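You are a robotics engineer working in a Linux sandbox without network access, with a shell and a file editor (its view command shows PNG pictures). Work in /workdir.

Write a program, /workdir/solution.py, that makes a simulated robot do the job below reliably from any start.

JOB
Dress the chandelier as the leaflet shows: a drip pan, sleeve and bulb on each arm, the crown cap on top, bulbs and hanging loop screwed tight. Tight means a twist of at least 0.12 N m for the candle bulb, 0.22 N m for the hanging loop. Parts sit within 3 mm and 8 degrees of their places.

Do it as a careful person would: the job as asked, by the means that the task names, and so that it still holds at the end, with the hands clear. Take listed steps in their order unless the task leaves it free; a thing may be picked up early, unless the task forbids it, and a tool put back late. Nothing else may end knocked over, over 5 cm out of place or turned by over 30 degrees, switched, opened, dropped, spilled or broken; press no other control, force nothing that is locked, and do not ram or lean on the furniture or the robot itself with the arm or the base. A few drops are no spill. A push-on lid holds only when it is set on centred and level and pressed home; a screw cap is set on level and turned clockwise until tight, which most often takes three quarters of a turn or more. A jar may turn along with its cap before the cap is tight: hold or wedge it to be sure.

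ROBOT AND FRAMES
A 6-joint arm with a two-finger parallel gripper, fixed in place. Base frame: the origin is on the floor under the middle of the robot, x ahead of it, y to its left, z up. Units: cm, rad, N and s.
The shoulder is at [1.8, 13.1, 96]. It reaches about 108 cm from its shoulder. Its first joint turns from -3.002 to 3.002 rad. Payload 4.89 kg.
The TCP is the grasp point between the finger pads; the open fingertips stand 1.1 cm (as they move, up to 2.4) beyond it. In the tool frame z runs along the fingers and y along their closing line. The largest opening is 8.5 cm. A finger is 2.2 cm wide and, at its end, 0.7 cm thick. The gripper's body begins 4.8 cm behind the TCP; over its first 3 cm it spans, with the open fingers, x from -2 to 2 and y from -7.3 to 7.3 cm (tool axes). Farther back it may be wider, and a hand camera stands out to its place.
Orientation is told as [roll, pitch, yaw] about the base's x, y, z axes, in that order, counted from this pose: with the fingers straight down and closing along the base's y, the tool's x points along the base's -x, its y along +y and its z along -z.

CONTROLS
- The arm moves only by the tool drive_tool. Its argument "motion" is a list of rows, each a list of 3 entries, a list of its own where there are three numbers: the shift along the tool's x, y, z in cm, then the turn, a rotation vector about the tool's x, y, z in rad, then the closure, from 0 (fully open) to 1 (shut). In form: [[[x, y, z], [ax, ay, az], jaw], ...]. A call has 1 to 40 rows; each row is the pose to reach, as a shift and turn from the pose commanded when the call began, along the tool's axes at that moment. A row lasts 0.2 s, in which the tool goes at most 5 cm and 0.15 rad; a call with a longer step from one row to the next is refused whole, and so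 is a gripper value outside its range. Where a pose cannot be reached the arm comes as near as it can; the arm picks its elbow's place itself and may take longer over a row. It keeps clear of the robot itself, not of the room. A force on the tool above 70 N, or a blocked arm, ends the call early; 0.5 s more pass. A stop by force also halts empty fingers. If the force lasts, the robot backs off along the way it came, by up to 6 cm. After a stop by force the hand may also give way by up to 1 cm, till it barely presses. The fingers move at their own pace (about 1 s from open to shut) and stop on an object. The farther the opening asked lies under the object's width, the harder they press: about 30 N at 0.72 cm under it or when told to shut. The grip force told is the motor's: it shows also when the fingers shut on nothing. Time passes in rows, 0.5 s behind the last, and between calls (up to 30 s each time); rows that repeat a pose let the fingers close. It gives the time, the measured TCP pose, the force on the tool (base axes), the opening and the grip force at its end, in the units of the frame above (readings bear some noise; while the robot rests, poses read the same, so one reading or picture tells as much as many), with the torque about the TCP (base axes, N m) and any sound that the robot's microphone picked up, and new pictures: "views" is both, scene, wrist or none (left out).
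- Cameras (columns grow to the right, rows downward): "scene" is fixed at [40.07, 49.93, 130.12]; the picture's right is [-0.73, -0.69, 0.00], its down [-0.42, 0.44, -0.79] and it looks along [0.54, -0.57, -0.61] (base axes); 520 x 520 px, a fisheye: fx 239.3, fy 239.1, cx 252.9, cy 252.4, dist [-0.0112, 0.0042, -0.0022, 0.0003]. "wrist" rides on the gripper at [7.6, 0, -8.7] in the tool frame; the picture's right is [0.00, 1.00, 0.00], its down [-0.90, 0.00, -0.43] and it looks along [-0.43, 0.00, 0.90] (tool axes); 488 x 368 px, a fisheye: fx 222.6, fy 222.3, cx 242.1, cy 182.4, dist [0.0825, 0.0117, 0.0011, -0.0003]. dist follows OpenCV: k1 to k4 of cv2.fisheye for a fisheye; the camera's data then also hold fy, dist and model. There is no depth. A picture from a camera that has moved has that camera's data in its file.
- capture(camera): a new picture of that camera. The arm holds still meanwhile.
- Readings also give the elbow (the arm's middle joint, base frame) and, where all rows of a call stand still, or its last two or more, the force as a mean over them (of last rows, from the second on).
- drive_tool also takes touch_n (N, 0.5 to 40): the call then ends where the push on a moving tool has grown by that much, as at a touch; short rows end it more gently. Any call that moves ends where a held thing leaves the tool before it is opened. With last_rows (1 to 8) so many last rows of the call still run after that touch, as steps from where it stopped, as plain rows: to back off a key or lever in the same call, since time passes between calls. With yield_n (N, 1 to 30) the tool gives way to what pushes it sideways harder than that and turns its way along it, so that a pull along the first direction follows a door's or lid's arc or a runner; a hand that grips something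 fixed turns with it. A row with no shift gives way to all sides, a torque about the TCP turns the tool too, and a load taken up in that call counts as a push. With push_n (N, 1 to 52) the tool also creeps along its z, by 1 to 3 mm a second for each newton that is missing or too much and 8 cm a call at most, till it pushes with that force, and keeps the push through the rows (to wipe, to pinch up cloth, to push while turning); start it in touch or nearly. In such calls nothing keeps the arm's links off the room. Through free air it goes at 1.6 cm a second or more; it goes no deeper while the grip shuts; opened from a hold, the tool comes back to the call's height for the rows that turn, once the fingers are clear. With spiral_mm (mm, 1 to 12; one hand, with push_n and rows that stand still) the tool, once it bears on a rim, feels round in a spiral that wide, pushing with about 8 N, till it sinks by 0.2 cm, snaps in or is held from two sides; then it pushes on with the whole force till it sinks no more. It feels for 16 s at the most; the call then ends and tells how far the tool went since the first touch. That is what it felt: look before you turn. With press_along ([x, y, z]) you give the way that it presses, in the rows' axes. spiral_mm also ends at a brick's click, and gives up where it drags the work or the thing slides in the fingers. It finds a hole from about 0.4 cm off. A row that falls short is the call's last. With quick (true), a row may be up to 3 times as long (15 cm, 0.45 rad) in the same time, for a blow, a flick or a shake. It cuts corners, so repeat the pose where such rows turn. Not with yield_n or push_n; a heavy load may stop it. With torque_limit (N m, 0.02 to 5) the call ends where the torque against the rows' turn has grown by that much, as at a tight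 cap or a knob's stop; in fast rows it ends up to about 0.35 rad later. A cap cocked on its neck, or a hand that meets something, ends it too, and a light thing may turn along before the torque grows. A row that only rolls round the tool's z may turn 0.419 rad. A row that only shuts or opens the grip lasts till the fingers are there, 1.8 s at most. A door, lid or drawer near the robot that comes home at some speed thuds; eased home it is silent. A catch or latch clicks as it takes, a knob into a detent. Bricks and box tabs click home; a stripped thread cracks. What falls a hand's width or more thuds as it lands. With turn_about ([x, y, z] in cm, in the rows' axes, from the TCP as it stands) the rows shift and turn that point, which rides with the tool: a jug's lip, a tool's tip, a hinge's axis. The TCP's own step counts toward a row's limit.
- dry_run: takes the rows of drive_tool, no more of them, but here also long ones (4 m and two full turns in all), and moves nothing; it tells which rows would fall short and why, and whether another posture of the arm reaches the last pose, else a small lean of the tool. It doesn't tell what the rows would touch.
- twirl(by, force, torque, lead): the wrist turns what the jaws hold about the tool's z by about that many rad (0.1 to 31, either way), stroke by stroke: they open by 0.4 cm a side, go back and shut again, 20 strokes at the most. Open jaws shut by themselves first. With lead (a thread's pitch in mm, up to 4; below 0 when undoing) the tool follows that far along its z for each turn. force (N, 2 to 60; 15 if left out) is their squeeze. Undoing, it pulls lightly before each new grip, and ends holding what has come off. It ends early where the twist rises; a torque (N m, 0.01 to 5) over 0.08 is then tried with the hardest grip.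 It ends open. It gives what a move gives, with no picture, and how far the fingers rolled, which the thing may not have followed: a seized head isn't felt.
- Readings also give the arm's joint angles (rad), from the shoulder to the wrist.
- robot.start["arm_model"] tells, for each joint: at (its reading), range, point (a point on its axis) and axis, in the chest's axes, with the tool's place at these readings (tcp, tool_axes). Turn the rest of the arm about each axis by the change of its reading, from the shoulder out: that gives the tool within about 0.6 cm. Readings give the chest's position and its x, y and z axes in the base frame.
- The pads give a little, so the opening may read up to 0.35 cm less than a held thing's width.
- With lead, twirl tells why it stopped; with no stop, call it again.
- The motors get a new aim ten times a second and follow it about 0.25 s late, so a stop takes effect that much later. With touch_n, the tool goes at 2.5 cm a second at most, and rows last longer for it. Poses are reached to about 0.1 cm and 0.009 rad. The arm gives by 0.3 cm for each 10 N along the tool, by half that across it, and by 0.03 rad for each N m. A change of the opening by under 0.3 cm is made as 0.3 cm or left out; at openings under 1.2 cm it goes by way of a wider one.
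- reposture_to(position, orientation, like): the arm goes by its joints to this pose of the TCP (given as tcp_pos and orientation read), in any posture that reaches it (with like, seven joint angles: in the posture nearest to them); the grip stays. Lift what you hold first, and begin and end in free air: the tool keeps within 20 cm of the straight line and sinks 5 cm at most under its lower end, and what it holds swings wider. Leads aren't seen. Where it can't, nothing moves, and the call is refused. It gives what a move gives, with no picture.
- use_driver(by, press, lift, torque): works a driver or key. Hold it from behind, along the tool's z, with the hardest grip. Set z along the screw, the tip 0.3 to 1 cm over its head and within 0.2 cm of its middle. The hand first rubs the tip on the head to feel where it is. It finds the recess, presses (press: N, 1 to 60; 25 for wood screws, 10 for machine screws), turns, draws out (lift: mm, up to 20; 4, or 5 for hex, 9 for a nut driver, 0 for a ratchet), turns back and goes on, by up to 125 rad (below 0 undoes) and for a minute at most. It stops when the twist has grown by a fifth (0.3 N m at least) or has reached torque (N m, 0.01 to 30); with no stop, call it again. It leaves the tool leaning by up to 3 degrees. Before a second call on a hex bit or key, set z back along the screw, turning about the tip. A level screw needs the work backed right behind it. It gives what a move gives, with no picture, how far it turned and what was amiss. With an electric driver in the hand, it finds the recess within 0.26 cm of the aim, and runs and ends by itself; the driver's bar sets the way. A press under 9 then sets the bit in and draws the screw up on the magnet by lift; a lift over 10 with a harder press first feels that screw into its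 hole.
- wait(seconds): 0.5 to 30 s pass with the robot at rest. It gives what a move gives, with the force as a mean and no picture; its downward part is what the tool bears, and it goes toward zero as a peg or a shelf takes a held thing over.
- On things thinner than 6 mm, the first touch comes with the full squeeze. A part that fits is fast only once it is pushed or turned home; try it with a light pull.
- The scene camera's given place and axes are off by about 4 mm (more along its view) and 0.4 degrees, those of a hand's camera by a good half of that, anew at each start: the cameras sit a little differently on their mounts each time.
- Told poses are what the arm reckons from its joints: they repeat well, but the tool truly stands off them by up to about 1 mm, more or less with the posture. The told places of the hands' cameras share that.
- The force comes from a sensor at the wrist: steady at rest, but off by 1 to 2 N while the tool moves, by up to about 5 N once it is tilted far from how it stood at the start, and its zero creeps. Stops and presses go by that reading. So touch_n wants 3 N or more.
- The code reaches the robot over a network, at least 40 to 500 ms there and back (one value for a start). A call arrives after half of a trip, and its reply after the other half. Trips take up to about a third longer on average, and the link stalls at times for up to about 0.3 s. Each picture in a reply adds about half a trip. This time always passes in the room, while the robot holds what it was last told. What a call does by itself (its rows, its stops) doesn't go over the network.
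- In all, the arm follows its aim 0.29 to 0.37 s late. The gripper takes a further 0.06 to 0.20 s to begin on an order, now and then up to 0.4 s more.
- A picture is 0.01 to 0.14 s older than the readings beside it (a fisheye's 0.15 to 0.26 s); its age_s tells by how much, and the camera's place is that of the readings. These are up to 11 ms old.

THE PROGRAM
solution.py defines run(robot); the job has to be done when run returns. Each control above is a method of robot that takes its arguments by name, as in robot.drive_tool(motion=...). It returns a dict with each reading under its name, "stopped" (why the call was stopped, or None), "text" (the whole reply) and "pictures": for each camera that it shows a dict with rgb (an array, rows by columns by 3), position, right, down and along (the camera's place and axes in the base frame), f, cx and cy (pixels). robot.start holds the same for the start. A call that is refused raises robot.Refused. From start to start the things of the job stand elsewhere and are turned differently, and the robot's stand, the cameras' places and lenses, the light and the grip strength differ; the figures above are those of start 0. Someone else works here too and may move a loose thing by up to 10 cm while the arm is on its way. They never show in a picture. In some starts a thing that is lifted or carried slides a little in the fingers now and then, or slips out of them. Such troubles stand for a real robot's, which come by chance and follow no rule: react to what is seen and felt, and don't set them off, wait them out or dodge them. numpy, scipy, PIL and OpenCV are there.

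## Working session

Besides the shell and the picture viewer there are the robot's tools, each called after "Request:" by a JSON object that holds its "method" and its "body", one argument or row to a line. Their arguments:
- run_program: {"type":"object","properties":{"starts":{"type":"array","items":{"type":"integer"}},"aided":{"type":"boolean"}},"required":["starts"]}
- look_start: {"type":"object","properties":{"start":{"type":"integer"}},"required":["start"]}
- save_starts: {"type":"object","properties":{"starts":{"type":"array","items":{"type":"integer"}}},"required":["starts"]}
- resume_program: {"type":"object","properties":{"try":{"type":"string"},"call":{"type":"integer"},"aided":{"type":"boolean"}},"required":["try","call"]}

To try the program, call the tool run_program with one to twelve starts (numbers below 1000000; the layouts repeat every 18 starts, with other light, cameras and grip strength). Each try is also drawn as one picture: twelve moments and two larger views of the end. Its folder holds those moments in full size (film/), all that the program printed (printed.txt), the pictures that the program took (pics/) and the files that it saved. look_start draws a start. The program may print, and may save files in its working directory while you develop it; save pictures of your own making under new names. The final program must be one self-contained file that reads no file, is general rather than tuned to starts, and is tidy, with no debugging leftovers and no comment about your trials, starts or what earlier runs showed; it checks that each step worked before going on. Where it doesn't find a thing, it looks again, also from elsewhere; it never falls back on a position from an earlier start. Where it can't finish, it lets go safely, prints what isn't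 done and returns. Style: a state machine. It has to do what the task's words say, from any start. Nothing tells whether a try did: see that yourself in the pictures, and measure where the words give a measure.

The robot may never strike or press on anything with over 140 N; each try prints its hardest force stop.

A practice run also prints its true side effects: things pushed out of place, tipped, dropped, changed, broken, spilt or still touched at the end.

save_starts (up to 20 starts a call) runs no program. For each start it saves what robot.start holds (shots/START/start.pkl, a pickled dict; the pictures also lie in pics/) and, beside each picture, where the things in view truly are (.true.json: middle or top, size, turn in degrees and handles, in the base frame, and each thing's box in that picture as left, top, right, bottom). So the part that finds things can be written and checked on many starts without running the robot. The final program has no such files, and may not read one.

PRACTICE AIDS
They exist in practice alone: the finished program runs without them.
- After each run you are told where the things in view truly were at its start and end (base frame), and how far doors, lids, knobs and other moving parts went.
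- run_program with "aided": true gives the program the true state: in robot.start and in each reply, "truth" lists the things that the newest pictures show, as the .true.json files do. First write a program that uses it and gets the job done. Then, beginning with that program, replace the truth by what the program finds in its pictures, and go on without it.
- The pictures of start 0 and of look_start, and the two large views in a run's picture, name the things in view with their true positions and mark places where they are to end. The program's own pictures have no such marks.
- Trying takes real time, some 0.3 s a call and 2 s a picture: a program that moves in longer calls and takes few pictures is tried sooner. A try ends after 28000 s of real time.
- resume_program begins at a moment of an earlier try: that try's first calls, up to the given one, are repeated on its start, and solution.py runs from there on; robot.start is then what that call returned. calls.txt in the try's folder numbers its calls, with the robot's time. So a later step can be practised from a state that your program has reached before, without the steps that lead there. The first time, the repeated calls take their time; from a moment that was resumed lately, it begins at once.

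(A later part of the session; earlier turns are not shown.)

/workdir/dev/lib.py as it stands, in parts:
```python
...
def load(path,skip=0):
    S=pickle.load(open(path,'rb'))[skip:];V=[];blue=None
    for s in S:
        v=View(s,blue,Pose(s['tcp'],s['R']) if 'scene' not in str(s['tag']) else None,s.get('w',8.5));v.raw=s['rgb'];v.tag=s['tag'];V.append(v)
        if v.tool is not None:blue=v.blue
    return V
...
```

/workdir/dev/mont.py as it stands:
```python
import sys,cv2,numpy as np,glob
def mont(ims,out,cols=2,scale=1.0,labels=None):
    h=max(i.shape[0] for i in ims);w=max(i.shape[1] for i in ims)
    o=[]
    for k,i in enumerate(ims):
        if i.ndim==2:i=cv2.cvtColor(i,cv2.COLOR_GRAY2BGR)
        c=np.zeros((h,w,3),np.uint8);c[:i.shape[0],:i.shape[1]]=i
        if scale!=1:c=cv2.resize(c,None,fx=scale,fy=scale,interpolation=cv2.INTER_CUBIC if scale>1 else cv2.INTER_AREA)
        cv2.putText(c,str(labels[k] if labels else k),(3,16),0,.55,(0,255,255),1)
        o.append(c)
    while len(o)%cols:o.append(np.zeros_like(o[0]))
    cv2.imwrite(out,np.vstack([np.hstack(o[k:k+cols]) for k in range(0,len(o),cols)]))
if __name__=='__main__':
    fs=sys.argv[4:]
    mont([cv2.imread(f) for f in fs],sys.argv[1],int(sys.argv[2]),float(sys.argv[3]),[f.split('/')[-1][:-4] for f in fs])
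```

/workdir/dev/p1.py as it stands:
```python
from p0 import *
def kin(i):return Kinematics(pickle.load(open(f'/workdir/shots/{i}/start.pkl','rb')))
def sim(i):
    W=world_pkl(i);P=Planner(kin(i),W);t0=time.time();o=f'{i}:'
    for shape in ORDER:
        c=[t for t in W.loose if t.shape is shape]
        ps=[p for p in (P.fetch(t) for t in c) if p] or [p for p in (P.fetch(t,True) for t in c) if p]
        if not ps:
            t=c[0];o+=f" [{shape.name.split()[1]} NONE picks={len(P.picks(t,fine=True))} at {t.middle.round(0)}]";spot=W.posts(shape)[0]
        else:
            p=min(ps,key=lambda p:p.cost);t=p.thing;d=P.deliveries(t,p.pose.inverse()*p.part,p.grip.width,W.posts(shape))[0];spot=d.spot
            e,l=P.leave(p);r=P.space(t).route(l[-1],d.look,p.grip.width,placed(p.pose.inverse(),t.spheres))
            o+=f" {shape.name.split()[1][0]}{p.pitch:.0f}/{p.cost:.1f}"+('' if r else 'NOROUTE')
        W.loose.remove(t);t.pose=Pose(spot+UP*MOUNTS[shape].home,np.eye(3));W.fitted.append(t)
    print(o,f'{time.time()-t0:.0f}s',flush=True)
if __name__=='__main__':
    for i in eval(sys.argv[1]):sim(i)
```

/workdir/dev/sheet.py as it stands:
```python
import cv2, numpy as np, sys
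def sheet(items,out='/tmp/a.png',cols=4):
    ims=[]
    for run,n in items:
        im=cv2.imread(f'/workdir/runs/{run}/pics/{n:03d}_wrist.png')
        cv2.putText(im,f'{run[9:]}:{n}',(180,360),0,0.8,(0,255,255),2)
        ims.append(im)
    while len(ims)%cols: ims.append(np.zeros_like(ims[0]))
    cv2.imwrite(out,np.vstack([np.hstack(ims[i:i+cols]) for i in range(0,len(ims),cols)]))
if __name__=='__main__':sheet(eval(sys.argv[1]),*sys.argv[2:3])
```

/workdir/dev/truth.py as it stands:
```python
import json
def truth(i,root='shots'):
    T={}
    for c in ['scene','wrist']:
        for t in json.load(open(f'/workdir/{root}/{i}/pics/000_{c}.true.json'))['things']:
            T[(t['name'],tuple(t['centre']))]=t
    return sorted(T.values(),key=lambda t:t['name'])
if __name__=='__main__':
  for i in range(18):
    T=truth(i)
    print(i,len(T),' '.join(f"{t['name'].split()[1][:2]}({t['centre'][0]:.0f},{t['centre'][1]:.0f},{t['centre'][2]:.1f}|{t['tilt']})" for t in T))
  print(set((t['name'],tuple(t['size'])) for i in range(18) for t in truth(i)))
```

View /workdir/runs/048_start194/film.png

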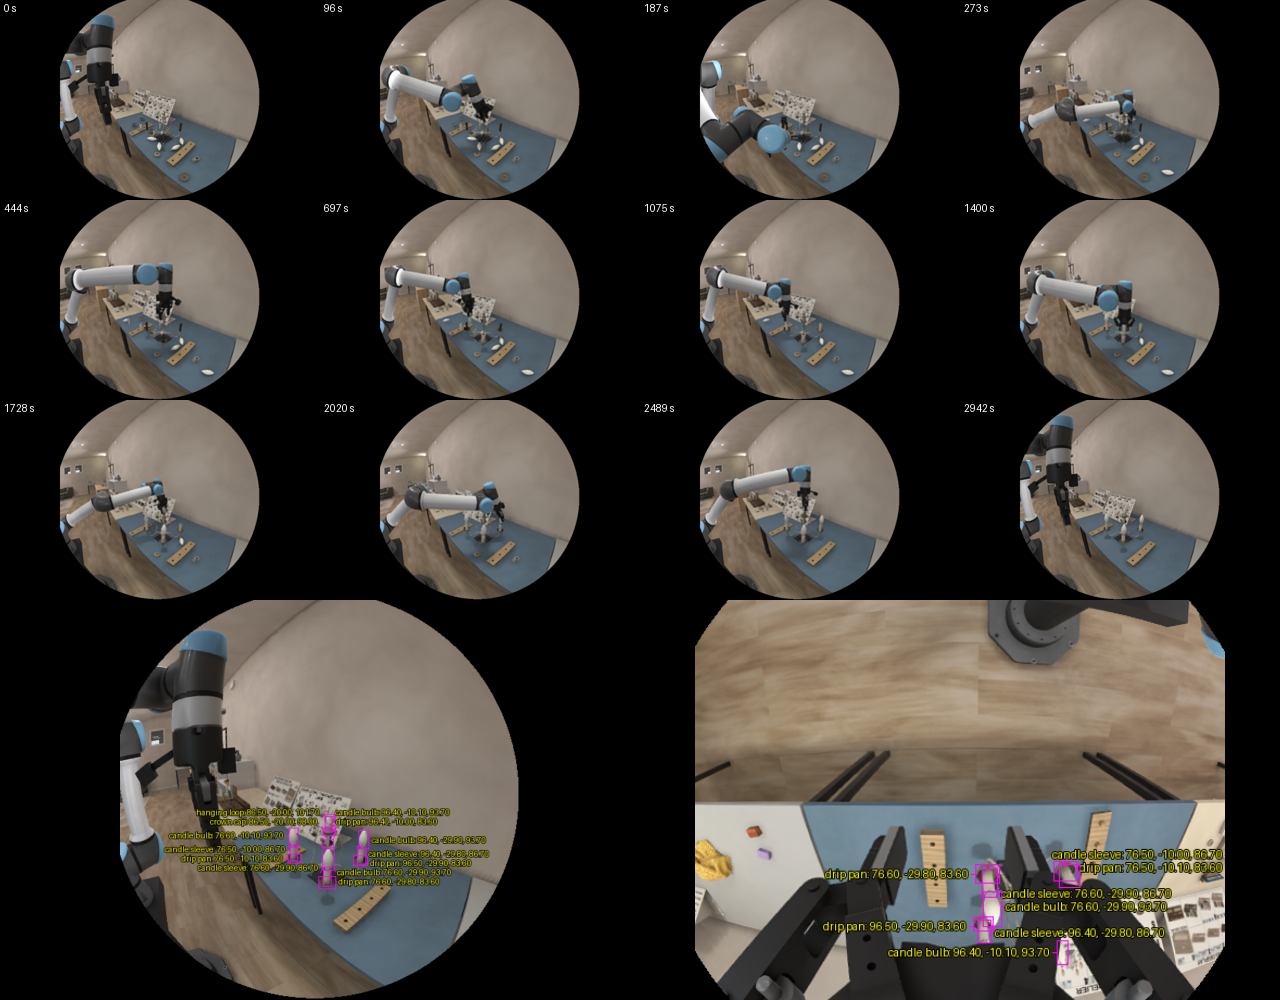

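```bash
cd /workdir/dev; cat > plist.py <<'P'
import json,glob,os,sys
run=sys.argv[1];lo,hi=(float(x) for x in sys.argv[2:4])
calls=[l.split() for l in open(f'../runs/{run}/calls.txt')]
caps=[c for c in calls if c[3]=='capture']
fs=sorted(glob.glob(f'../runs/{run}/pics/*wrist.json'),key=lambda f:int(os.path.basename(f).split('_')[0]))
for i,f in enumerate(fs):
    if i and lo<float(caps[i-1][1])<hi:
        d=json.load(open(f))
        if d['position'][2]<117 or len(sys.argv)>4:print(os.path.basename(f).split('_')[0],*caps[i-1][:2],[round(x,1) for x in d['position']],[round(x,2) for x in d['along']])
P
python3 plist.py 048_start149 0 3500
```

```text
052 39 117.1 [52.0, 2.0, 103.0] [0.26, 0.05, -0.96]
056 42 127.6 [50.8, 1.8, 87.0] [0.26, 0.05, -0.96]
068 51 158.8 [33.1, 37.9, 92.6] [0.26, 0.04, -0.96]
075 56 182.3 [89.2, 17.3, 84.1] [-0.46, -0.79, -0.41]
077 58 187.2 [88.2, 15.5, 78.5] [-0.46, -0.78, -0.42]
091 69 221.2 [89.2, 1.8, 83.9] [-0.15, 0.9, -0.41]
097 74 244.0 [45.4, 20.3, 90.4] [-0.0, 0.43, -0.9]
100 76 248.6 [45.4, 20.4, 85.0] [0.0, 0.43, -0.9]
107 82 269.4 [82.1, -6.7, 103.3] [-0.01, 0.43, -0.9]
115 89 287.7 [82.1, -10.0, 101.9] [0.0, 0.42, -0.91]
121 94 307.6 [32.1, 14.0, 92.8] [0.09, 0.03, -1.0]
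124 96 312.4 [30.3, 13.2, 87.2] [0.09, 0.03, -0.99]
132 103 338.2 [68.0, -16.4, 105.5] [0.03, -0.09, -1.0]
140 110 355.9 [67.2, -14.5, 101.4] [0.04, -0.09, -1.0]
144 114 368.4 [59.6, -29.0, 93.0] [0.07, 0.42, -0.9]
147 116 374.0 [59.7, -29.0, 85.0] [0.07, 0.43, -0.9]
154 122 394.7 [69.4, 7.5, 103.6] [-0.15, 0.41, -0.9]
161 129 412.2 [70.8, 4.3, 100.0] [-0.15, 0.41, -0.9]
168 135 430.9 [43.2, -12.1, 91.6] [0.29, 0.5, -0.82]
170 137 436.6 [43.9, -10.9, 83.7] [0.29, 0.5, -0.82]
177 143 453.2 [51.1, -7.5, 102.2] [0.29, 0.5, -0.82]
185 150 470.2 [49.1, -11.2, 98.5] [0.29, 0.5, -0.82]
193 157 499.4 [76.5, 8.4, 94.0] [-0.22, -0.12, -0.97]
195 159 504.1 [74.8, 7.4, 88.3] [-0.22, -0.12, -0.97]
202 165 525.1 [80.5, -12.0, 97.7] [0.16, 0.95, -0.25]
209 172 543.0 [79.2, -19.5, 91.5] [0.16, 0.95, -0.25]
216 178 565.6 [81.8, 28.0, 98.3] [-0.58, -0.7, -0.42]
219 181 577.3 [78.0, 23.2, 81.4] [-0.59, -0.69, -0.41]
227 188 617.1 [51.1, -10.6, 99.9] [0.32, 0.86, -0.41]
235 195 637.4 [49.0, -16.7, 95.0] [0.31, 0.86, -0.41]
239 199 648.2 [52.1, -19.2, 93.5] [0.44, 0.37, -0.82]
242 201 652.5 [52.9, -18.5, 88.6] [0.44, 0.37, -0.82]
249 208 675.1 [72.7, 14.1, 107.2] [-0.5, -0.29, -0.82]
257 215 693.0 [76.4, 16.2, 103.1] [-0.48, -0.28, -0.83]
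262 220 712.2 [51.6, 4.7, 92.3] [0.9, 0.16, -0.41]
264 222 719.5 [51.7, 4.8, 81.5] [0.89, 0.16, -0.42]
271 228 742.0 [59.7, -18.1, 100.0] [0.9, 0.15, -0.42]
278 235 760.0 [52.7, -19.2, 95.1] [0.89, 0.15, -0.43]
284 240 780.3 [72.9, -14.4, 93.3] [0.25, 0.3, -0.92]
287 243 800.2 [71.8, -13.3, 86.4] [0.25, 0.3, -0.92]
295 250 830.0 [62.2, 15.9, 91.2] [0.74, -0.58, 0.35]
301 256 842.1 [56.8, 20.2, 91.5] [0.74, -0.58, 0.34]
310 264 880.8 [66.5, 3.9, 104.5] [0.08, 0.42, -0.9]
312 266 886.0 [75.5, 9.9, 104.5] [-0.43, 0.09, -0.9]
363 314 1078.2 [71.4, 4.6, 109.8] [-0.19, 0.39, -0.9]
370 320 1101.5 [95.2, -26.6, 94.1] [0.16, 0.2, -0.97]
372 322 1106.4 [96.3, -24.9, 88.4] [0.15, 0.19, -0.97]
378 328 1125.9 [80.5, -11.7, 98.4] [0.16, 0.96, -0.25]
384 334 1137.7 [79.3, -18.9, 98.2] [0.16, 0.96, -0.24]
392 341 1160.0 [79.3, -9.7, 104.6] [0.16, 0.4, -0.9]
394 343 1165.2 [89.1, -5.4, 104.5] [-0.4, 0.16, -0.9]
456 402 1371.2 [89.2, -5.5, 109.9] [-0.4, 0.17, -0.9]
461 407 1385.7 [83.9, -31.1, 84.1] [0.81, -0.41, -0.42]
463 409 1390.2 [83.8, -31.1, 78.7] [0.82, -0.4, -0.41]
498 443 1472.8 [44.9, 39.8, 93.8] [-0.25, -0.05, -0.97]
500 445 1477.5 [43.2, 39.6, 88.4] [-0.25, -0.04, -0.97]
506 450 1501.1 [52.7, -11.5, 98.5] [0.16, 0.95, -0.26]
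512 456 1513.7 [51.4, -18.8, 98.2] [0.16, 0.96, -0.25]
519 463 1537.0 [50.3, -9.2, 104.6] [0.21, 0.38, -0.9]
521 465 1542.3 [60.6, -6.3, 104.6] [-0.37, 0.21, -0.9]
605 546 1772.0 [60.7, -6.2, 109.9] [-0.37, 0.21, -0.9]
610 551 1793.5 [87.1, -29.5, 88.1] [0.7, -0.15, -0.7]
611 552 1794.3 [87.1, -29.5, 88.1] [0.7, -0.15, -0.7]
613 554 1798.6 [85.1, -36.6, 97.1] [0.64, 0.21, -0.74]
615 556 1803.7 [87.1, -29.6, 88.1] [0.7, -0.14, -0.7]
617 558 1809.2 [89.0, -30.0, 82.6] [0.69, -0.14, -0.71]
629 569 1858.6 [34.4, 28.9, 88.3] [0.7, 0.11, -0.71]
634 574 1874.7 [49.1, 30.8, 94.1] [-0.24, -0.04, -0.97]
636 576 1879.5 [47.2, 30.4, 88.4] [-0.25, -0.04, -0.97]
644 584 1905.8 [66.1, -25.8, 98.2] [0.18, 0.95, -0.25]
651 591 1919.9 [65.1, -32.9, 97.8] [0.17, 0.95, -0.25]
656 596 1938.5 [67.4, -5.3, 109.7] [0.04, -0.78, -0.62]
659 598 1945.4 [57.9, -11.5, 109.6] [0.7, -0.36, -0.62]
661 600 1951.2 [58.5, -22.8, 109.7] [0.65, 0.42, -0.63]
664 603 1965.6 [77.5, -10.4, 109.7] [-0.65, -0.43, -0.62]
667 606 1975.9 [68.7, -28.0, 109.6] [-0.04, 0.78, -0.62]
735 672 2156.5 [94.0, 4.6, 106.3] [-0.5, -0.14, -0.85]
737 674 2165.0 [75.0, 23.4, 106.3] [-0.14, -0.49, -0.86]
740 677 2175.3 [48.9, 16.3, 106.2] [0.37, -0.37, -0.86]
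743 680 2185.2 [42.0, -9.7, 106.2] [0.5, 0.13, -0.86]
746 683 2195.3 [61.2, -28.6, 106.2] [0.13, 0.5, -0.86]
749 686 2206.0 [87.1, -21.7, 106.2] [-0.37, 0.37, -0.85]
781 717 2296.3 [77.6, -10.6, 105.9] [-0.61, -0.36, -0.7]
783 719 2300.7 [76.3, -11.2, 101.0] [-0.61, -0.39, -0.69]
789 725 2322.1 [60.0, -19.6, 100.8] [0.86, 0.31, -0.41]
795 731 2334.1 [53.5, -21.8, 101.4] [0.86, 0.31, -0.41]
799 735 2349.0 [67.4, -5.3, 109.7] [0.04, -0.78, -0.62]
801 737 2355.9 [58.0, -11.4, 109.7] [0.69, -0.36, -0.63]
803 739 2361.7 [58.5, -22.9, 109.7] [0.65, 0.43, -0.63]
806 742 2376.1 [77.5, -10.4, 109.7] [-0.65, -0.43, -0.63]
809 745 2386.1 [68.6, -28.0, 109.7] [-0.04, 0.78, -0.63]
875 809 2559.4 [94.0, 4.4, 106.2] [-0.5, -0.13, -0.86]
877 811 2567.9 [74.8, 23.3, 106.2] [-0.13, -0.5, -0.86]
880 814 2578.2 [48.9, 16.3, 106.2] [0.37, -0.37, -0.85]
883 817 2588.1 [42.0, -9.7, 106.1] [0.5, 0.14, -0.86]
885 819 2595.9 [61.1, -28.7, 106.2] [0.14, 0.5, -0.86]
888 822 2606.2 [87.0, -21.6, 106.2] [-0.37, 0.36, -0.86]
920 853 2695.5 [81.0, -9.1, 101.6] [-0.78, -0.45, -0.43]
921 854 2695.9 [81.0, -9.1, 101.6] [-0.78, -0.45, -0.43]
923 856 2701.7 [78.0, -12.4, 110.4] [-0.63, -0.27, -0.73]
925 858 2709.0 [64.7, -6.3, 110.6] [0.21, -0.64, -0.74]
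927 860 2714.6 [57.7, -20.0, 110.6] [0.64, 0.21, -0.74]
929 862 2721.7 [70.5, -27.1, 110.6] [-0.15, 0.66, -0.74]
994 926 2894.3 [94.1, 4.5, 106.1] [-0.5, -0.14, -0.86]
996 928 2902.8 [74.9, 23.4, 106.3] [-0.14, -0.5, -0.86]
999 931 2913.1 [49.0, 16.4, 106.2] [0.37, -0.37, -0.85]
1002 934 2923.0 [42.0, -9.6, 106.2] [0.5, 0.13, -0.86]
1004 936 2930.9 [61.2, -28.7, 106.2] [0.13, 0.5, -0.85]
1007 939 2941.2 [87.2, -21.6, 106.2] [-0.37, 0.36, -0.86]
1098 1028 3187.7 [94.0, 4.4, 106.3] [-0.5, -0.14, -0.85]
1100 1030 3196.1 [74.9, 23.4, 106.3] [-0.13, -0.5, -0.86]
1103 1033 3206.4 [48.9, 16.2, 106.1] [0.37, -0.36, -0.85]
1106 1036 3216.3 [42.1, -9.6, 106.3] [0.49, 0.13, -0.86]
1108 1038 3224.2 [61.1, -28.7, 106.3] [0.13, 0.5, -0.86]
1111 1041 3234.5 [87.0, -21.7, 106.2] [-0.37, 0.37, -0.85]
1203 1131 3473.8 [93.9, 4.5, 106.1] [-0.5, -0.14, -0.86]
1205 1133 3482.1 [74.9, 23.4, 106.3] [-0.13, -0.5, -0.86]
1208 1136 3492.4 [49.0, 16.3, 106.4] [0.36, -0.36, -0.86]
```

```bash
cd /workdir/dev; python3 sheet.py "[('048_start149',n) for n in (634,636,644,651,656,659,661,667,781,783,789,795,799,803,920,925)]"; python3 plist.py 048_start194 1200 3000
```

```text
383 335 1227.2 [74.9, -39.0, 98.2] [0.17, 0.95, -0.25]
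389 341 1240.7 [73.6, -46.1, 98.4] [0.17, 0.95, -0.25]
396 347 1264.2 [71.4, -35.4, 104.6] [0.3, 0.31, -0.9]
398 349 1269.9 [82.0, -35.1, 104.5] [-0.31, 0.29, -0.9]
449 398 1471.6 [75.5, -37.4, 109.8] [0.06, 0.42, -0.9]
454 402 1485.7 [78.8, -65.6, 94.0] [0.07, -0.25, -0.97]
456 404 1490.9 [79.5, -67.4, 88.4] [0.07, -0.25, -0.97]
464 412 1521.9 [94.9, -1.0, 98.1] [0.16, -0.96, -0.24]
470 418 1534.7 [93.6, 6.2, 98.2] [0.16, -0.96, -0.25]
478 425 1562.2 [87.2, -6.0, 102.1] [0.6, -0.27, -0.75]
480 427 1568.0 [92.0, -19.2, 102.0] [0.28, 0.6, -0.75]
550 494 1828.4 [84.8, -11.7, 107.2] [0.66, 0.09, -0.75]
555 499 1844.8 [87.5, -36.8, 94.6] [0.29, 0.07, -0.95]
557 501 1851.0 [91.8, -33.6, 88.6] [0.29, 0.07, -0.95]
564 508 1874.7 [94.7, -20.6, 98.8] [0.16, -0.95, -0.25]
570 514 1888.2 [93.7, -14.8, 100.5] [0.17, -0.95, -0.25]
577 521 1913.9 [87.2, -23.9, 100.6] [0.63, -0.42, -0.65]
580 523 1918.8 [87.5, -36.4, 100.6] [0.61, 0.45, -0.65]
706 646 2252.5 [83.4, -32.6, 104.9] [0.75, 0.15, -0.65]
711 651 2269.1 [71.9, -27.5, 96.3] [-0.14, -0.23, -0.96]
713 653 2276.2 [72.7, -26.2, 86.5] [-0.13, -0.23, -0.97]
721 661 2303.7 [85.9, -22.3, 115.0] [0.06, 0.27, -0.96]
728 668 2320.4 [85.5, -24.6, 114.5] [0.05, 0.26, -0.96]
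732 672 2334.2 [71.9, -52.0, 88.7] [0.66, -0.13, -0.74]
734 674 2339.3 [73.8, -52.4, 82.9] [0.67, -0.14, -0.73]
745 684 2382.2 [62.8, 17.0, 88.7] [0.67, 0.09, -0.74]
749 688 2395.8 [74.1, 18.4, 94.3] [0.05, 0.01, -1.0]
751 690 2401.4 [71.2, 17.9, 87.9] [0.04, 0.0, -1.0]
759 698 2428.8 [78.7, -21.5, 97.3] [0.95, 0.17, 0.26]
766 705 2446.1 [70.5, -22.8, 95.2] [0.95, 0.17, 0.27]
774 713 2483.9 [82.3, -26.4, 113.6] [0.23, 0.36, -0.9]
777 715 2489.6 [92.7, -24.1, 113.6] [-0.36, 0.23, -0.9]
896 831 2924.2 [88.1, -27.3, 112.7] [-0.09, 0.42, -0.9]
```

View /tmp/a.png

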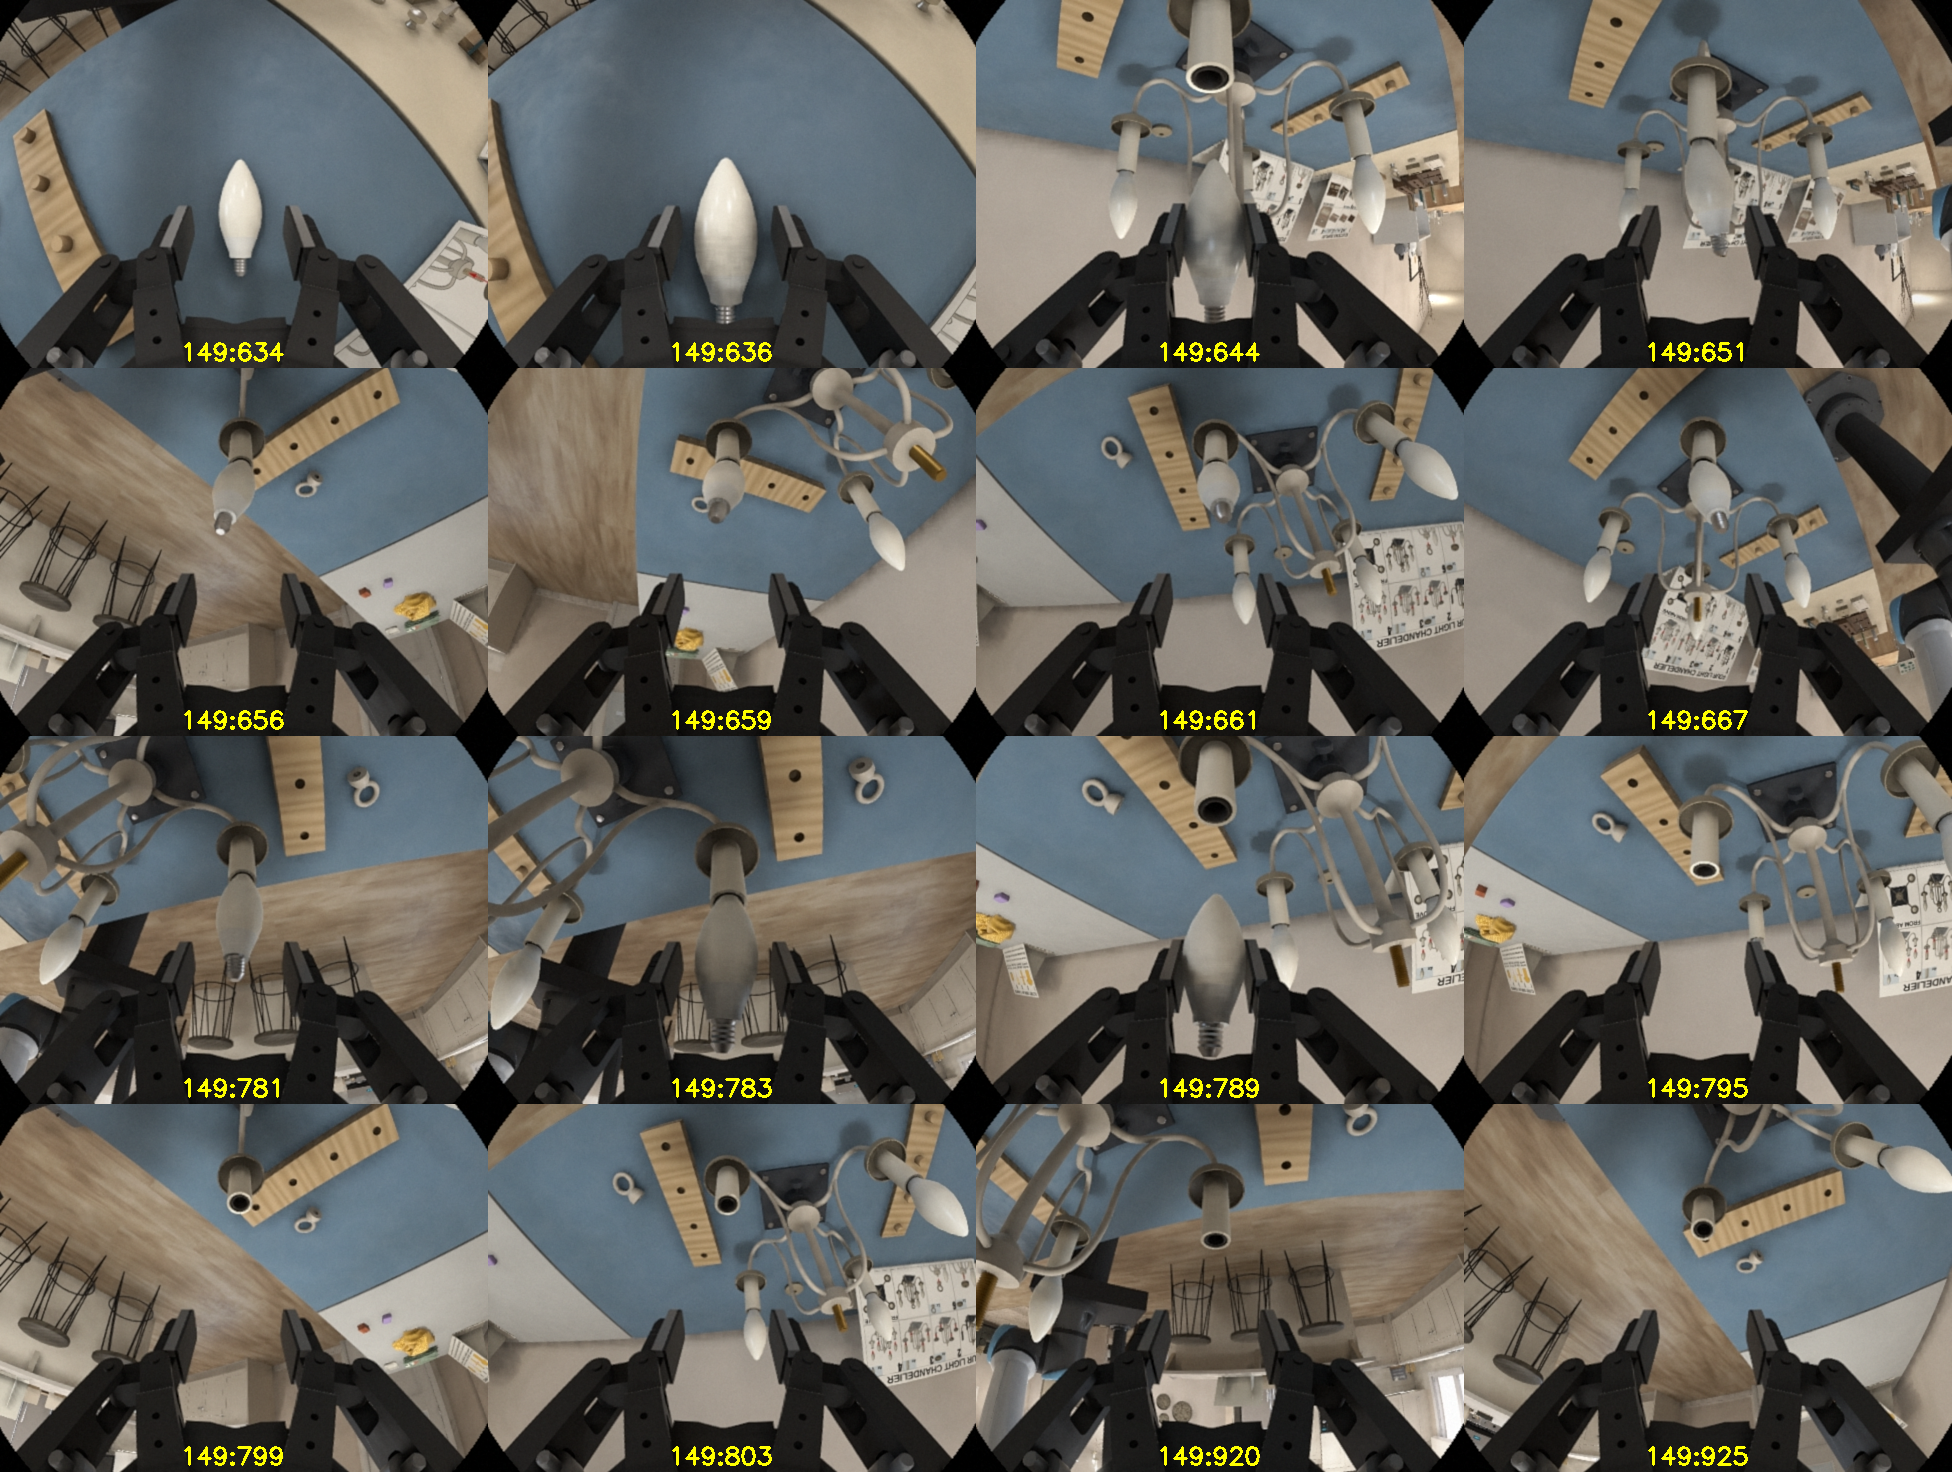

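```bash
cd /workdir/dev; python3 - <<'P'
from sheet import sheet
sheet([('048_start149',n) for n in (461,463,498,610,613,615,617,629)]+[('048_start194',n) for n in (464,470,550,766)])
P
python3 plist.py 048_start149 0 110 all; python3 plist.py 048_start149 1385 1480 all; cat pics.py; cat lib.py | head -70
```

```text
002 2 2.6 [50.2, -0.1, 118.4] [0.34, -0.0, -0.94]
005 4 6.2 [47.1, -16.6, 118.5] [0.31, -0.13, -0.94]
008 6 14.9 [65.8, -31.9, 118.1] [0.34, -0.18, -0.92]
010 8 17.8 [71.7, -16.5, 118.1] [0.38, -0.09, -0.92]
013 10 20.6 [73.8, -0.0, 118.0] [0.38, -0.0, -0.93]
015 12 23.5 [71.6, 16.4, 118.1] [0.38, 0.09, -0.92]
018 14 26.4 [65.9, 31.8, 118.2] [0.33, 0.18, -0.93]
020 16 29.2 [56.3, 45.2, 118.1] [0.28, 0.26, -0.92]
023 18 32.1 [43.9, 56.2, 118.2] [0.22, 0.32, -0.92]
027 21 42.2 [24.0, 40.4, 118.5] [0.13, 0.31, -0.94]
029 23 45.8 [37.7, 30.7, 118.4] [0.24, 0.24, -0.94]
032 25 49.5 [47.0, 16.6, 118.5] [0.31, 0.12, -0.94]
036 28 62.5 [86.7, 2.1, 118.9] [-0.32, -0.09, -0.94]
039 30 67.9 [69.6, 16.6, 118.8] [-0.03, -0.34, -0.94]
042 32 75.6 [59.6, -20.7, 118.9] [0.14, 0.31, -0.94]
045 34 81.8 [81.7, -16.7, 118.8] [-0.24, 0.24, -0.94]
461 407 1385.7 [83.9, -31.1, 84.1] [0.81, -0.41, -0.42]
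463 409 1390.2 [83.8, -31.1, 78.7] [0.82, -0.4, -0.41]
469 415 1408.2 [65.8, -31.9, 118.1] [0.34, -0.18, -0.92]
471 417 1411.0 [71.7, -16.5, 118.0] [0.37, -0.1, -0.92]
473 419 1413.9 [73.7, -0.0, 118.0] [0.39, -0.0, -0.92]
476 421 1416.8 [71.8, 16.4, 118.2] [0.37, 0.09, -0.93]
478 423 1419.6 [65.7, 31.7, 118.1] [0.34, 0.18, -0.92]
480 425 1422.5 [56.3, 45.2, 118.1] [0.28, 0.26, -0.92]
482 427 1425.3 [43.9, 56.2, 118.1] [0.21, 0.32, -0.92]
485 430 1435.4 [24.0, 40.4, 118.5] [0.14, 0.31, -0.94]
487 432 1439.0 [37.7, 30.8, 118.5] [0.24, 0.23, -0.94]
489 434 1442.7 [47.0, 16.6, 118.4] [0.31, 0.13, -0.94]
491 436 1446.3 [50.2, -0.1, 118.5] [0.34, -0.0, -0.94]
493 438 1450.0 [47.0, -16.7, 118.5] [0.31, -0.13, -0.94]
498 443 1472.8 [44.9, 39.8, 93.8] [-0.25, -0.05, -0.97]
500 445 1477.5 [43.2, 39.6, 88.4] [-0.25, -0.04, -0.97]
from lib import *
import json,os
from PIL import Image
CAM=Pose(np.array([7.6,0,-8.7]),axes(unit(np.array([-.43,0,.9])),np.array([0,1.,0])))
def numbers(run):return sorted(int(os.path.basename(f).split('_')[0]) for f in glob.glob(f'/workdir/runs/{run}/pics/*_wrist.png'))
def pic(run,n,blue=None,seat=UPRIGHT,w=8.5):
    f=f'/workdir/runs/{run}/pics/{n:03d}_wrist';p=json.load(open(f+'.json'));p['rgb']=np.array(Image.open(f+'.png').convert('RGB'))
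    told=Pose(np.array(p['position'],float),axes(p['along'],np.array(p['right'],float)))
    v=View(p,blue,told*CAM.inverse(),w);v.camera=v.told*seat;v.raw=p['rgb'];v.n=n;return v
def setup(run):
    N=numbers(run)[1:];V=[];blue=None
    for n in N:
        v=pic(run,n,blue)
        if v.tool.p[2]<103:break
        V.append(v);blue=v.blue
    W=World();assert W.find_chandelier(V)
    f,seat=calibrate(W.chandelier.pose,V);W.chandelier.pose=f.pose;W.find_furnishings(V)
    for shape in ORDER[:-1]:W.fitted.append(Thing(shape,UPRIGHT.moved(W.posts(shape)[0]+UP*MOUNTS[shape].home)))
    return W,seat,blue
import glob,pickle,sys,time
sys.path.insert(0,'/workdir/dev')
for f in sorted(glob.glob('/workdir/dev/src/*.py')):exec(compile(open(f).read(),f,'exec'))
from truth import truth
from mont import mont
np.set_printoptions(precision=3,suppress=True,linewidth=220)
def load(path,skip=0):
    S=pickle.load(open(path,'rb'))[skip:];V=[];blue=None
    for s in S:
        v=View(s,blue,Pose(s['tcp'],s['R']) if 'scene' not in str(s['tag']) else None,s.get('w',8.5));v.raw=s['rgb'];v.tag=s['tag'];V.append(v)
        if v.tool is not None:blue=v.blue
    return V
def survey(i):return load(f'/workdir/data/survey{i}.pkl',2)
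def draw(v,items=(),spheres=None,k=2,mask=None):
    im=cv2.resize(v.raw[:,:,::-1],None,fx=k,fy=k,interpolation=cv2.INTER_CUBIC)
    if mask is not None:im[cv2.resize(mask,None,fx=k,fy=k,interpolation=cv2.INTER_NEAREST)==0,2]=110
    for shape,pose,col in items:
        p=v.outline(shape,pose)[0]
        for u in np.rint((v.pixels(p)+.5)*k-.5).astype(int):
            if 0<=u[0]<im.shape[1] and 0<=u[1]<im.shape[0]:im[u[1],u[0]]=col
    if spheres is not None:
        for s in spheres:
            u=(v.pixels(s[:3])+.5)*k-.5;cv2.circle(im,(int(u[0]*16),int(u[1]*16)),int(16*k*s[3]*v.focal[0]/np.linalg.norm(s[:3]-v.camera.p)),(0,255,0),1,cv2.LINE_AA,4)
    return im

KIND={'pan':PAN,'sleeve':SLEEVE,'cap':CAP,'bulb':BULB,'loop':LOOP}
def rect(v,o,u,w,ur,wr,res=.03,grid=1):
    a,b=np.meshgrid(np.arange(*ur,res),np.arange(wr[1],wr[0],-res))
    im=cv2.remap(v.raw[:,:,::-1].copy(),v.pixels(o+a[...,None]*u+b[...,None]*w).astype(np.float32),None,cv2.INTER_CUBIC)
    f=lambda x,y:(int(round((x-ur[0])/res)),int(round((wr[1]-y)/res)))
    for x in np.arange(math.ceil(ur[0]),ur[1],grid):
        for y in np.arange(math.ceil(wr[0]),wr[1],grid):cv2.circle(im,f(x,y),1,(0,0,255) if x%5==0 or y%5==0 else (0,255,255),-1)
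    return im,f
MID={'drip pan':.8,'candle sleeve':3.55,'candle bulb':4.85,'crown cap':.75,'hanging loop':3.}

def world_of(i):
    V=survey(i);W=World();assert W.find_chandelier(V)
    f,seat=calibrate(W.chandelier.pose,V);W.chandelier.pose=f.pose;W.find_furnishings(V)
    return V,W,not W.find_parts(V,False)
```

View /tmp/a.png

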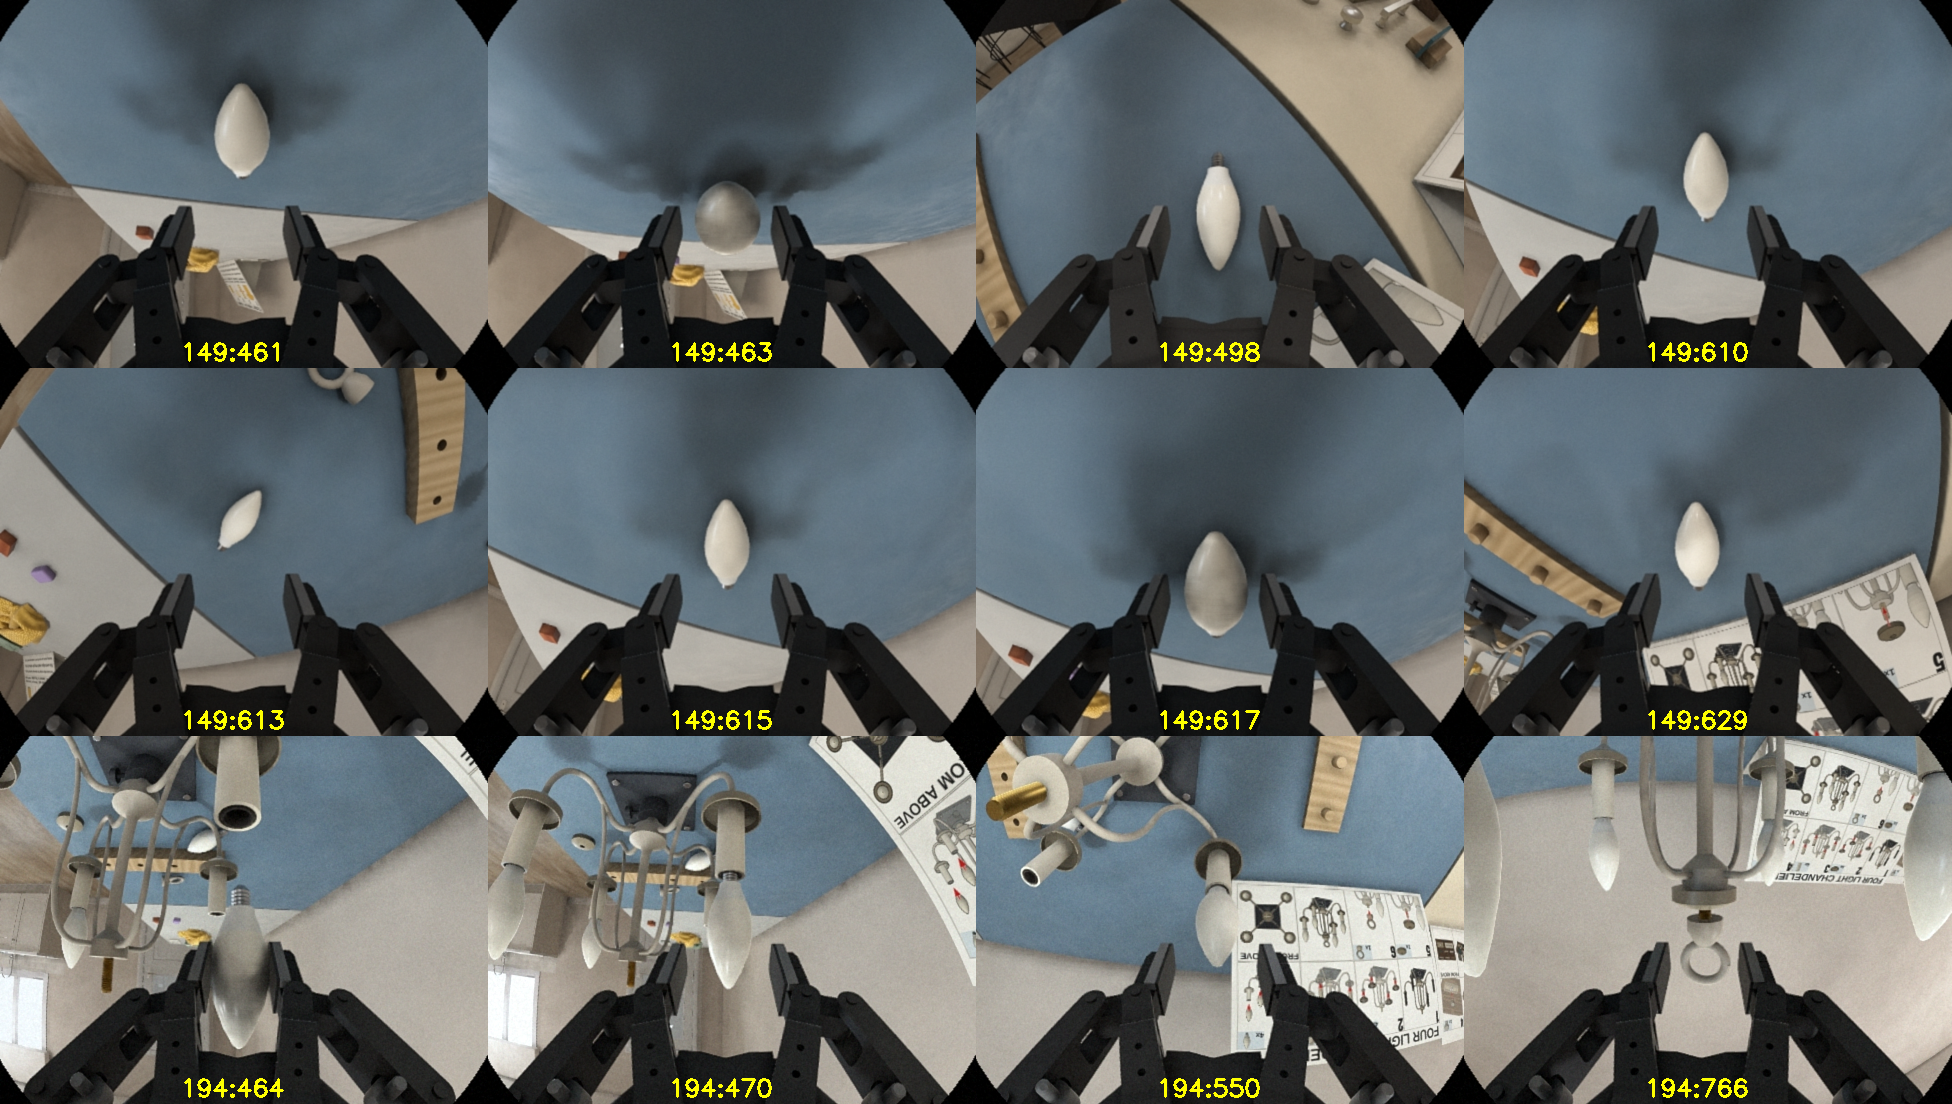

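```bash
cd /workdir/dev; cat patch.py; cat u7.py; cat rec.py; ls ../runs/*/rec.pkl | wc -l; ls ../runs/*/rec.pkl | sed 's/_start.*//' | uniq -c
```

```text
# ================= development only
import pickle, sys, time, traceback
np.set_printoptions(precision=2, suppress=True, linewidth=250)
_log = open('log.txt', 'w'); _rec = []; _S = dict(pic=0, call=0, state='', truth=None, clock=0, job=None)
def L(*a): print(*a, file=_log, flush=True)
class _Robot:
    def __init__(s, r): s.r, s.start, s.Refused = r, r.start, r.Refused
    def __getattr__(s, n):
        def f(**k):
            rep = getattr(s.r, n)(**k); _S['call'] += 1; _S['rep'] = rep
            if rep.get('truth'): _S['truth'] = rep['truth']
            if 'clock' in rep: _S['clock'] = rep['clock']
            if 'leant' in rep.get('text', ''): L('   LEANT', rep['text'][rep['text'].index('leant') - 14:][:70].replace(chr(10), ' '), rep['joint angles'])
            if rep.get('sound'): L('   SOUND', rep['sound'])
            if n == 'capture': _S['pic'] += 1; _S['picture'] = rep['pictures']['wrist']
            return rep
        return f
def _truth(name, p):
    c = [t for t in _S['truth'] or [] if t['name'] == name]
    if not c: return ''
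    t = min(c, key=lambda t: np.linalg.norm(t['centre'] - p)); return f"T{t['centre']} {t['yaw']} {t['tilt']} d={t['centre'] - p}"
_MID = {'drip pan': .8, 'candle sleeve': 3.55, 'candle bulb': 4.85, 'crown cap': .75, 'hanging loop': 3.}
_send = Arm.send
def send(self, poses, **k):
    ok = _send(self, poses, **k)
    L(f"   #{_S['call']} n{len(poses)}", *[a[:6] for a in k if a != 'press_along'], self.pose.p, 'e', self.pose.p - poses[-1].p, (1000 * turn_of(self.pose.R @ poses[-1].R.T)).round().astype(int), 'F', self.force, 'T', self.torque, 'w', self.opening, self.squeeze, (self.stopped or '').replace('stopped in ','')[:50])
    return ok
Arm.send = send
def _logged(name, function, get):
    def f(*a, **k):
        r = function(*a, **k); shape, pose = get(*a); m = UP * _MID.get(shape.name, 0)
        L(f"   {name} pic{_S['pic']} {shape.name} match {r.match:.2f} seen {r.seen:.2f} at", r.pose.apply(m), 'moved', r.pose.p - pose.p, np.degrees(turn_of(r.pose.R @ pose.R.T)).round(1), _truth(shape.name, r.pose.apply(m)))
        if _rec: _rec[-1]['fits'].append((shape.name, tuple(pose), tuple(r.pose)))
        return r
    return f
fit_in_hand = _logged('hand', fit_in_hand, lambda s, p, *a: (s, p))
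World.measure_nearby = _logged('near', World.measure_nearby, lambda w, t, *a: (t.shape, t.pose))
World.measure_on_post = _logged('post', World.measure_on_post, lambda w, t, *a: (t.shape, t.pose))
_look = Job.look
def look(self):
    v = _look(self); p = dict(_S['picture']); p['rgb'] = cv2.imencode('.png', p['rgb'])[1]
    _rec.append(dict(pic=p, state=_S['state'], tool=tuple(self.arm.pose), w=self.arm.opening, seat=tuple(self.seat), blue=v.blue, fits=[], truth=_S['truth'], call=_S['call'],
                     table=self.world.table and (tuple(self.world.table), self.world.half), held=self.held and tuple(self.held), things=[(t.shape.name, tuple(t.pose)) for t in self.world.things()]))
    return v
Job.look = look
def _wrap(n):
    state = getattr(Job, n)
    def step(self):
        _S['state'] = n; t = time.process_time()
        L(f"== {n} call {_S['call']} clock {_S['clock']}", self.thing.shape.name if self.thing else '', f'fitted {len(self.world.fitted)}', f'turns {self.turns:.2f} arc {len(self.arc.p)} tilt {np.degrees(np.arccos(min(1, -self.arc.R[0, 2, 2]))):.0f}' if n == 'stroke' else '')
        if n == 'approach': p = self.pick; L(f'   pick aside={self.aside} cost {p.cost:.1f} h {p.grip.frame.p[2]} w {p.grip.width} pitch {p.pitch:.0f} open {p.opening:.1f} at', p.thing.middle)
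        try: r = state(self)
        except Exception as e:
            L('!! MISHAP', n, repr(e)); _S['mis'] = _S.get('mis', 0) + 1
            if _S['mis'] >= PATIENCE: self.setbacks = 99
            raise
        if n == 'survey':
            L('   seat', self.seat.p, 1000 * turn_of(self.seat.R), 'chandelier', self.world.chandelier.pose.p, 'loose', len(self.world.loose), 'pics', _S['pic'], 'awkward', [(t.shape.name, t.middle) for t in self.awkward])
        if n == 'study': t_ = self.thing; L('   studied', t_.pose.apply(UP * _MID[t_.shape.name]), np.degrees(np.arccos(t_.pose.R[2, 2])).round(), _truth(t_.shape.name, t_.middle))
        if n == 'stroke' and not self.thing.slack: L(f'   TIGHT turns {self.turns:.2f}')
        if time.process_time() - t > 3: L(f'   cpu {time.process_time() - t:.0f}')
        return r
    step.__name__ = n; setattr(Job, n, step)
for _n in 'survey choose approach study grip tow carry set_down align insert check embrace stroke recover finish'.split(): _wrap(_n)
def run(robot):
    try: Job(_Robot(robot)).run()
    except Exception: L(traceback.format_exc()); print(traceback.format_exc()[-600:])
    pickle.dump(_rec, open('rec.pkl', 'wb'))
from p1 import *
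def recworld(run,pic):
    r=pickle.load(open(f'/workdir/runs/{run}/rec.pkl','rb'))[pic-1];W=World()
    T=[Thing(SH[n],Pose(*p)) for n,p in r['things']]
    W.chandelier=T[0];W.furnishings=[t for t in T if t.shape in (BLOCK,BOARD,LEAFLET)];W.loose=[t for t in T if t.shape in ORDER]
    W.table=Pose(*r['table'][0]);W.half=r['table'][1];return W,r
dense=np.column_stack([lathe(*[(1.26,z) for z in np.linspace(0,7.12,30)]),np.zeros(1200)])
if __name__=='__main__':
  for run,pic in (('043_start50',29),('043_start68',21)):
    for seed in eval(sys.argv[1]):
        W,r=recworld(run,pic);K=kin(14);W.chance=np.random.default_rng(seed);P=Planner(K,W)
        t=min(W.loose,key=lambda t:np.linalg.norm(t.middle-(92.4,-19,78.3)));t0=time.time()
        p=P.fetch(t,True)
        if not p:print(run,seed,'none');continue
        S=P.space(t);way=S.eased([p.pose]+p.empty,p.opening,t);Q=Pose.stack([p.pose]+along(way,.1,.01))
        a,b=hand_gap(Q,p.opening,placed(t.pose,dense)),S.clearance(Q,p.opening);c=hand_gap(Q,p.opening,S.spheres)
        print(run,seed,f'cost {p.cost:.1f} open {p.opening:.1f} part {a.min():.2f} rest {b.min():.2f} hand {c.min():.2f}','z',p.pose.R[:,2],f'{time.time()-t0:.0f}s')
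        if seed==0:
            for i in range(0,min(len(a),70),3):
                s=S.spheres[np.argmin([hand_gap(Q.at([i]),p.opening,s[None])[0] if np.linalg.norm(s[:3]-Q.p[i])<15 else 9 for s in S.spheres])]
                print('   ',Q.p[i],'%.2f %.2f %.2f'%(a[i],b[i],c[i]),'rim in tool',Q.at(i).inverse().apply(t.pose.apply(UP*7.12)),'obstacle in tool',Q.at(i).inverse().apply(s[:3]),s[3].round(2),'z',(s[2]-74).round(1))
from lib import *
SH={s.name:s for s in (PAN,SLEEVE,BULB,CAP,LOOP,CHANDELIER,BLOCK,BOARD,LEAFLET,SOCKET,STUD,SLEEVED,CAPPED)}
_c={}
def rec(run):
    if run not in _c:_c[run]=pickle.load(open(f'/workdir/runs/{run}/rec.pkl','rb'))
    return _c[run]
def view(run,n):
    r=rec(run)[n-1];p=dict(r['pic']);p['rgb']=cv2.imdecode(p['rgb'],1)
    v=View(p,r['blue'],Pose(*r['tool']),r['w']);v.camera=v.told*Pose(*r['seat']);v.raw=p['rgb'];v.r=r;return v
def world_at(r):
    W=World();T=[Thing(SH[n],Pose(*p)) for n,p in r['things']]
    W.chandelier=T[0];W.furnishings=[t for t in T if t.shape in (BLOCK,BOARD,LEAFLET)]
    parts=[t for t in T if t.shape in ORDER];W.fitted=[t for t in parts if t.pose.p[2]>82];W.loose=[t for t in parts if t.pose.p[2]<=82]
    if 'table' in r and r['table']:W.table,W.half=Pose(*r['table'][0]),r['table'][1]
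    return W
def shown(run,n,k=1.4,things=False):
    v=view(run,n);it=[(SH[s],Pose(*b),(0,0,255)) for s,a,b in v.r['fits']][:2]
    if things:it+=[(SH[s],Pose(*p),(0,255,0)) for s,p in v.r['things']]
    return draw(v,it,k=k)
if __name__=='__main__':
    L=eval(sys.argv[1]);k=float(sys.argv[2]) if len(sys.argv)>2 else 1.
    mont([shown(r,n,k) for r,n in L],'m.png',2 if k>1.1 else 3,1,[f'{r[4:]} {n}' for r,n in L])
83
      1 ../runs/016
      1 ../runs/017
      5 ../runs/021
      7 ../runs/024
      9 ../runs/025
      5 ../runs/026
      2 ../runs/028
      4 ../runs/029
      8 ../runs/030
     10 ../runs/031
      1 ../runs/034
      1 ../runs/036
      4 ../runs/038
      1 ../runs/040
      6 ../runs/041
     10 ../runs/043
      8 ../runs/046
```

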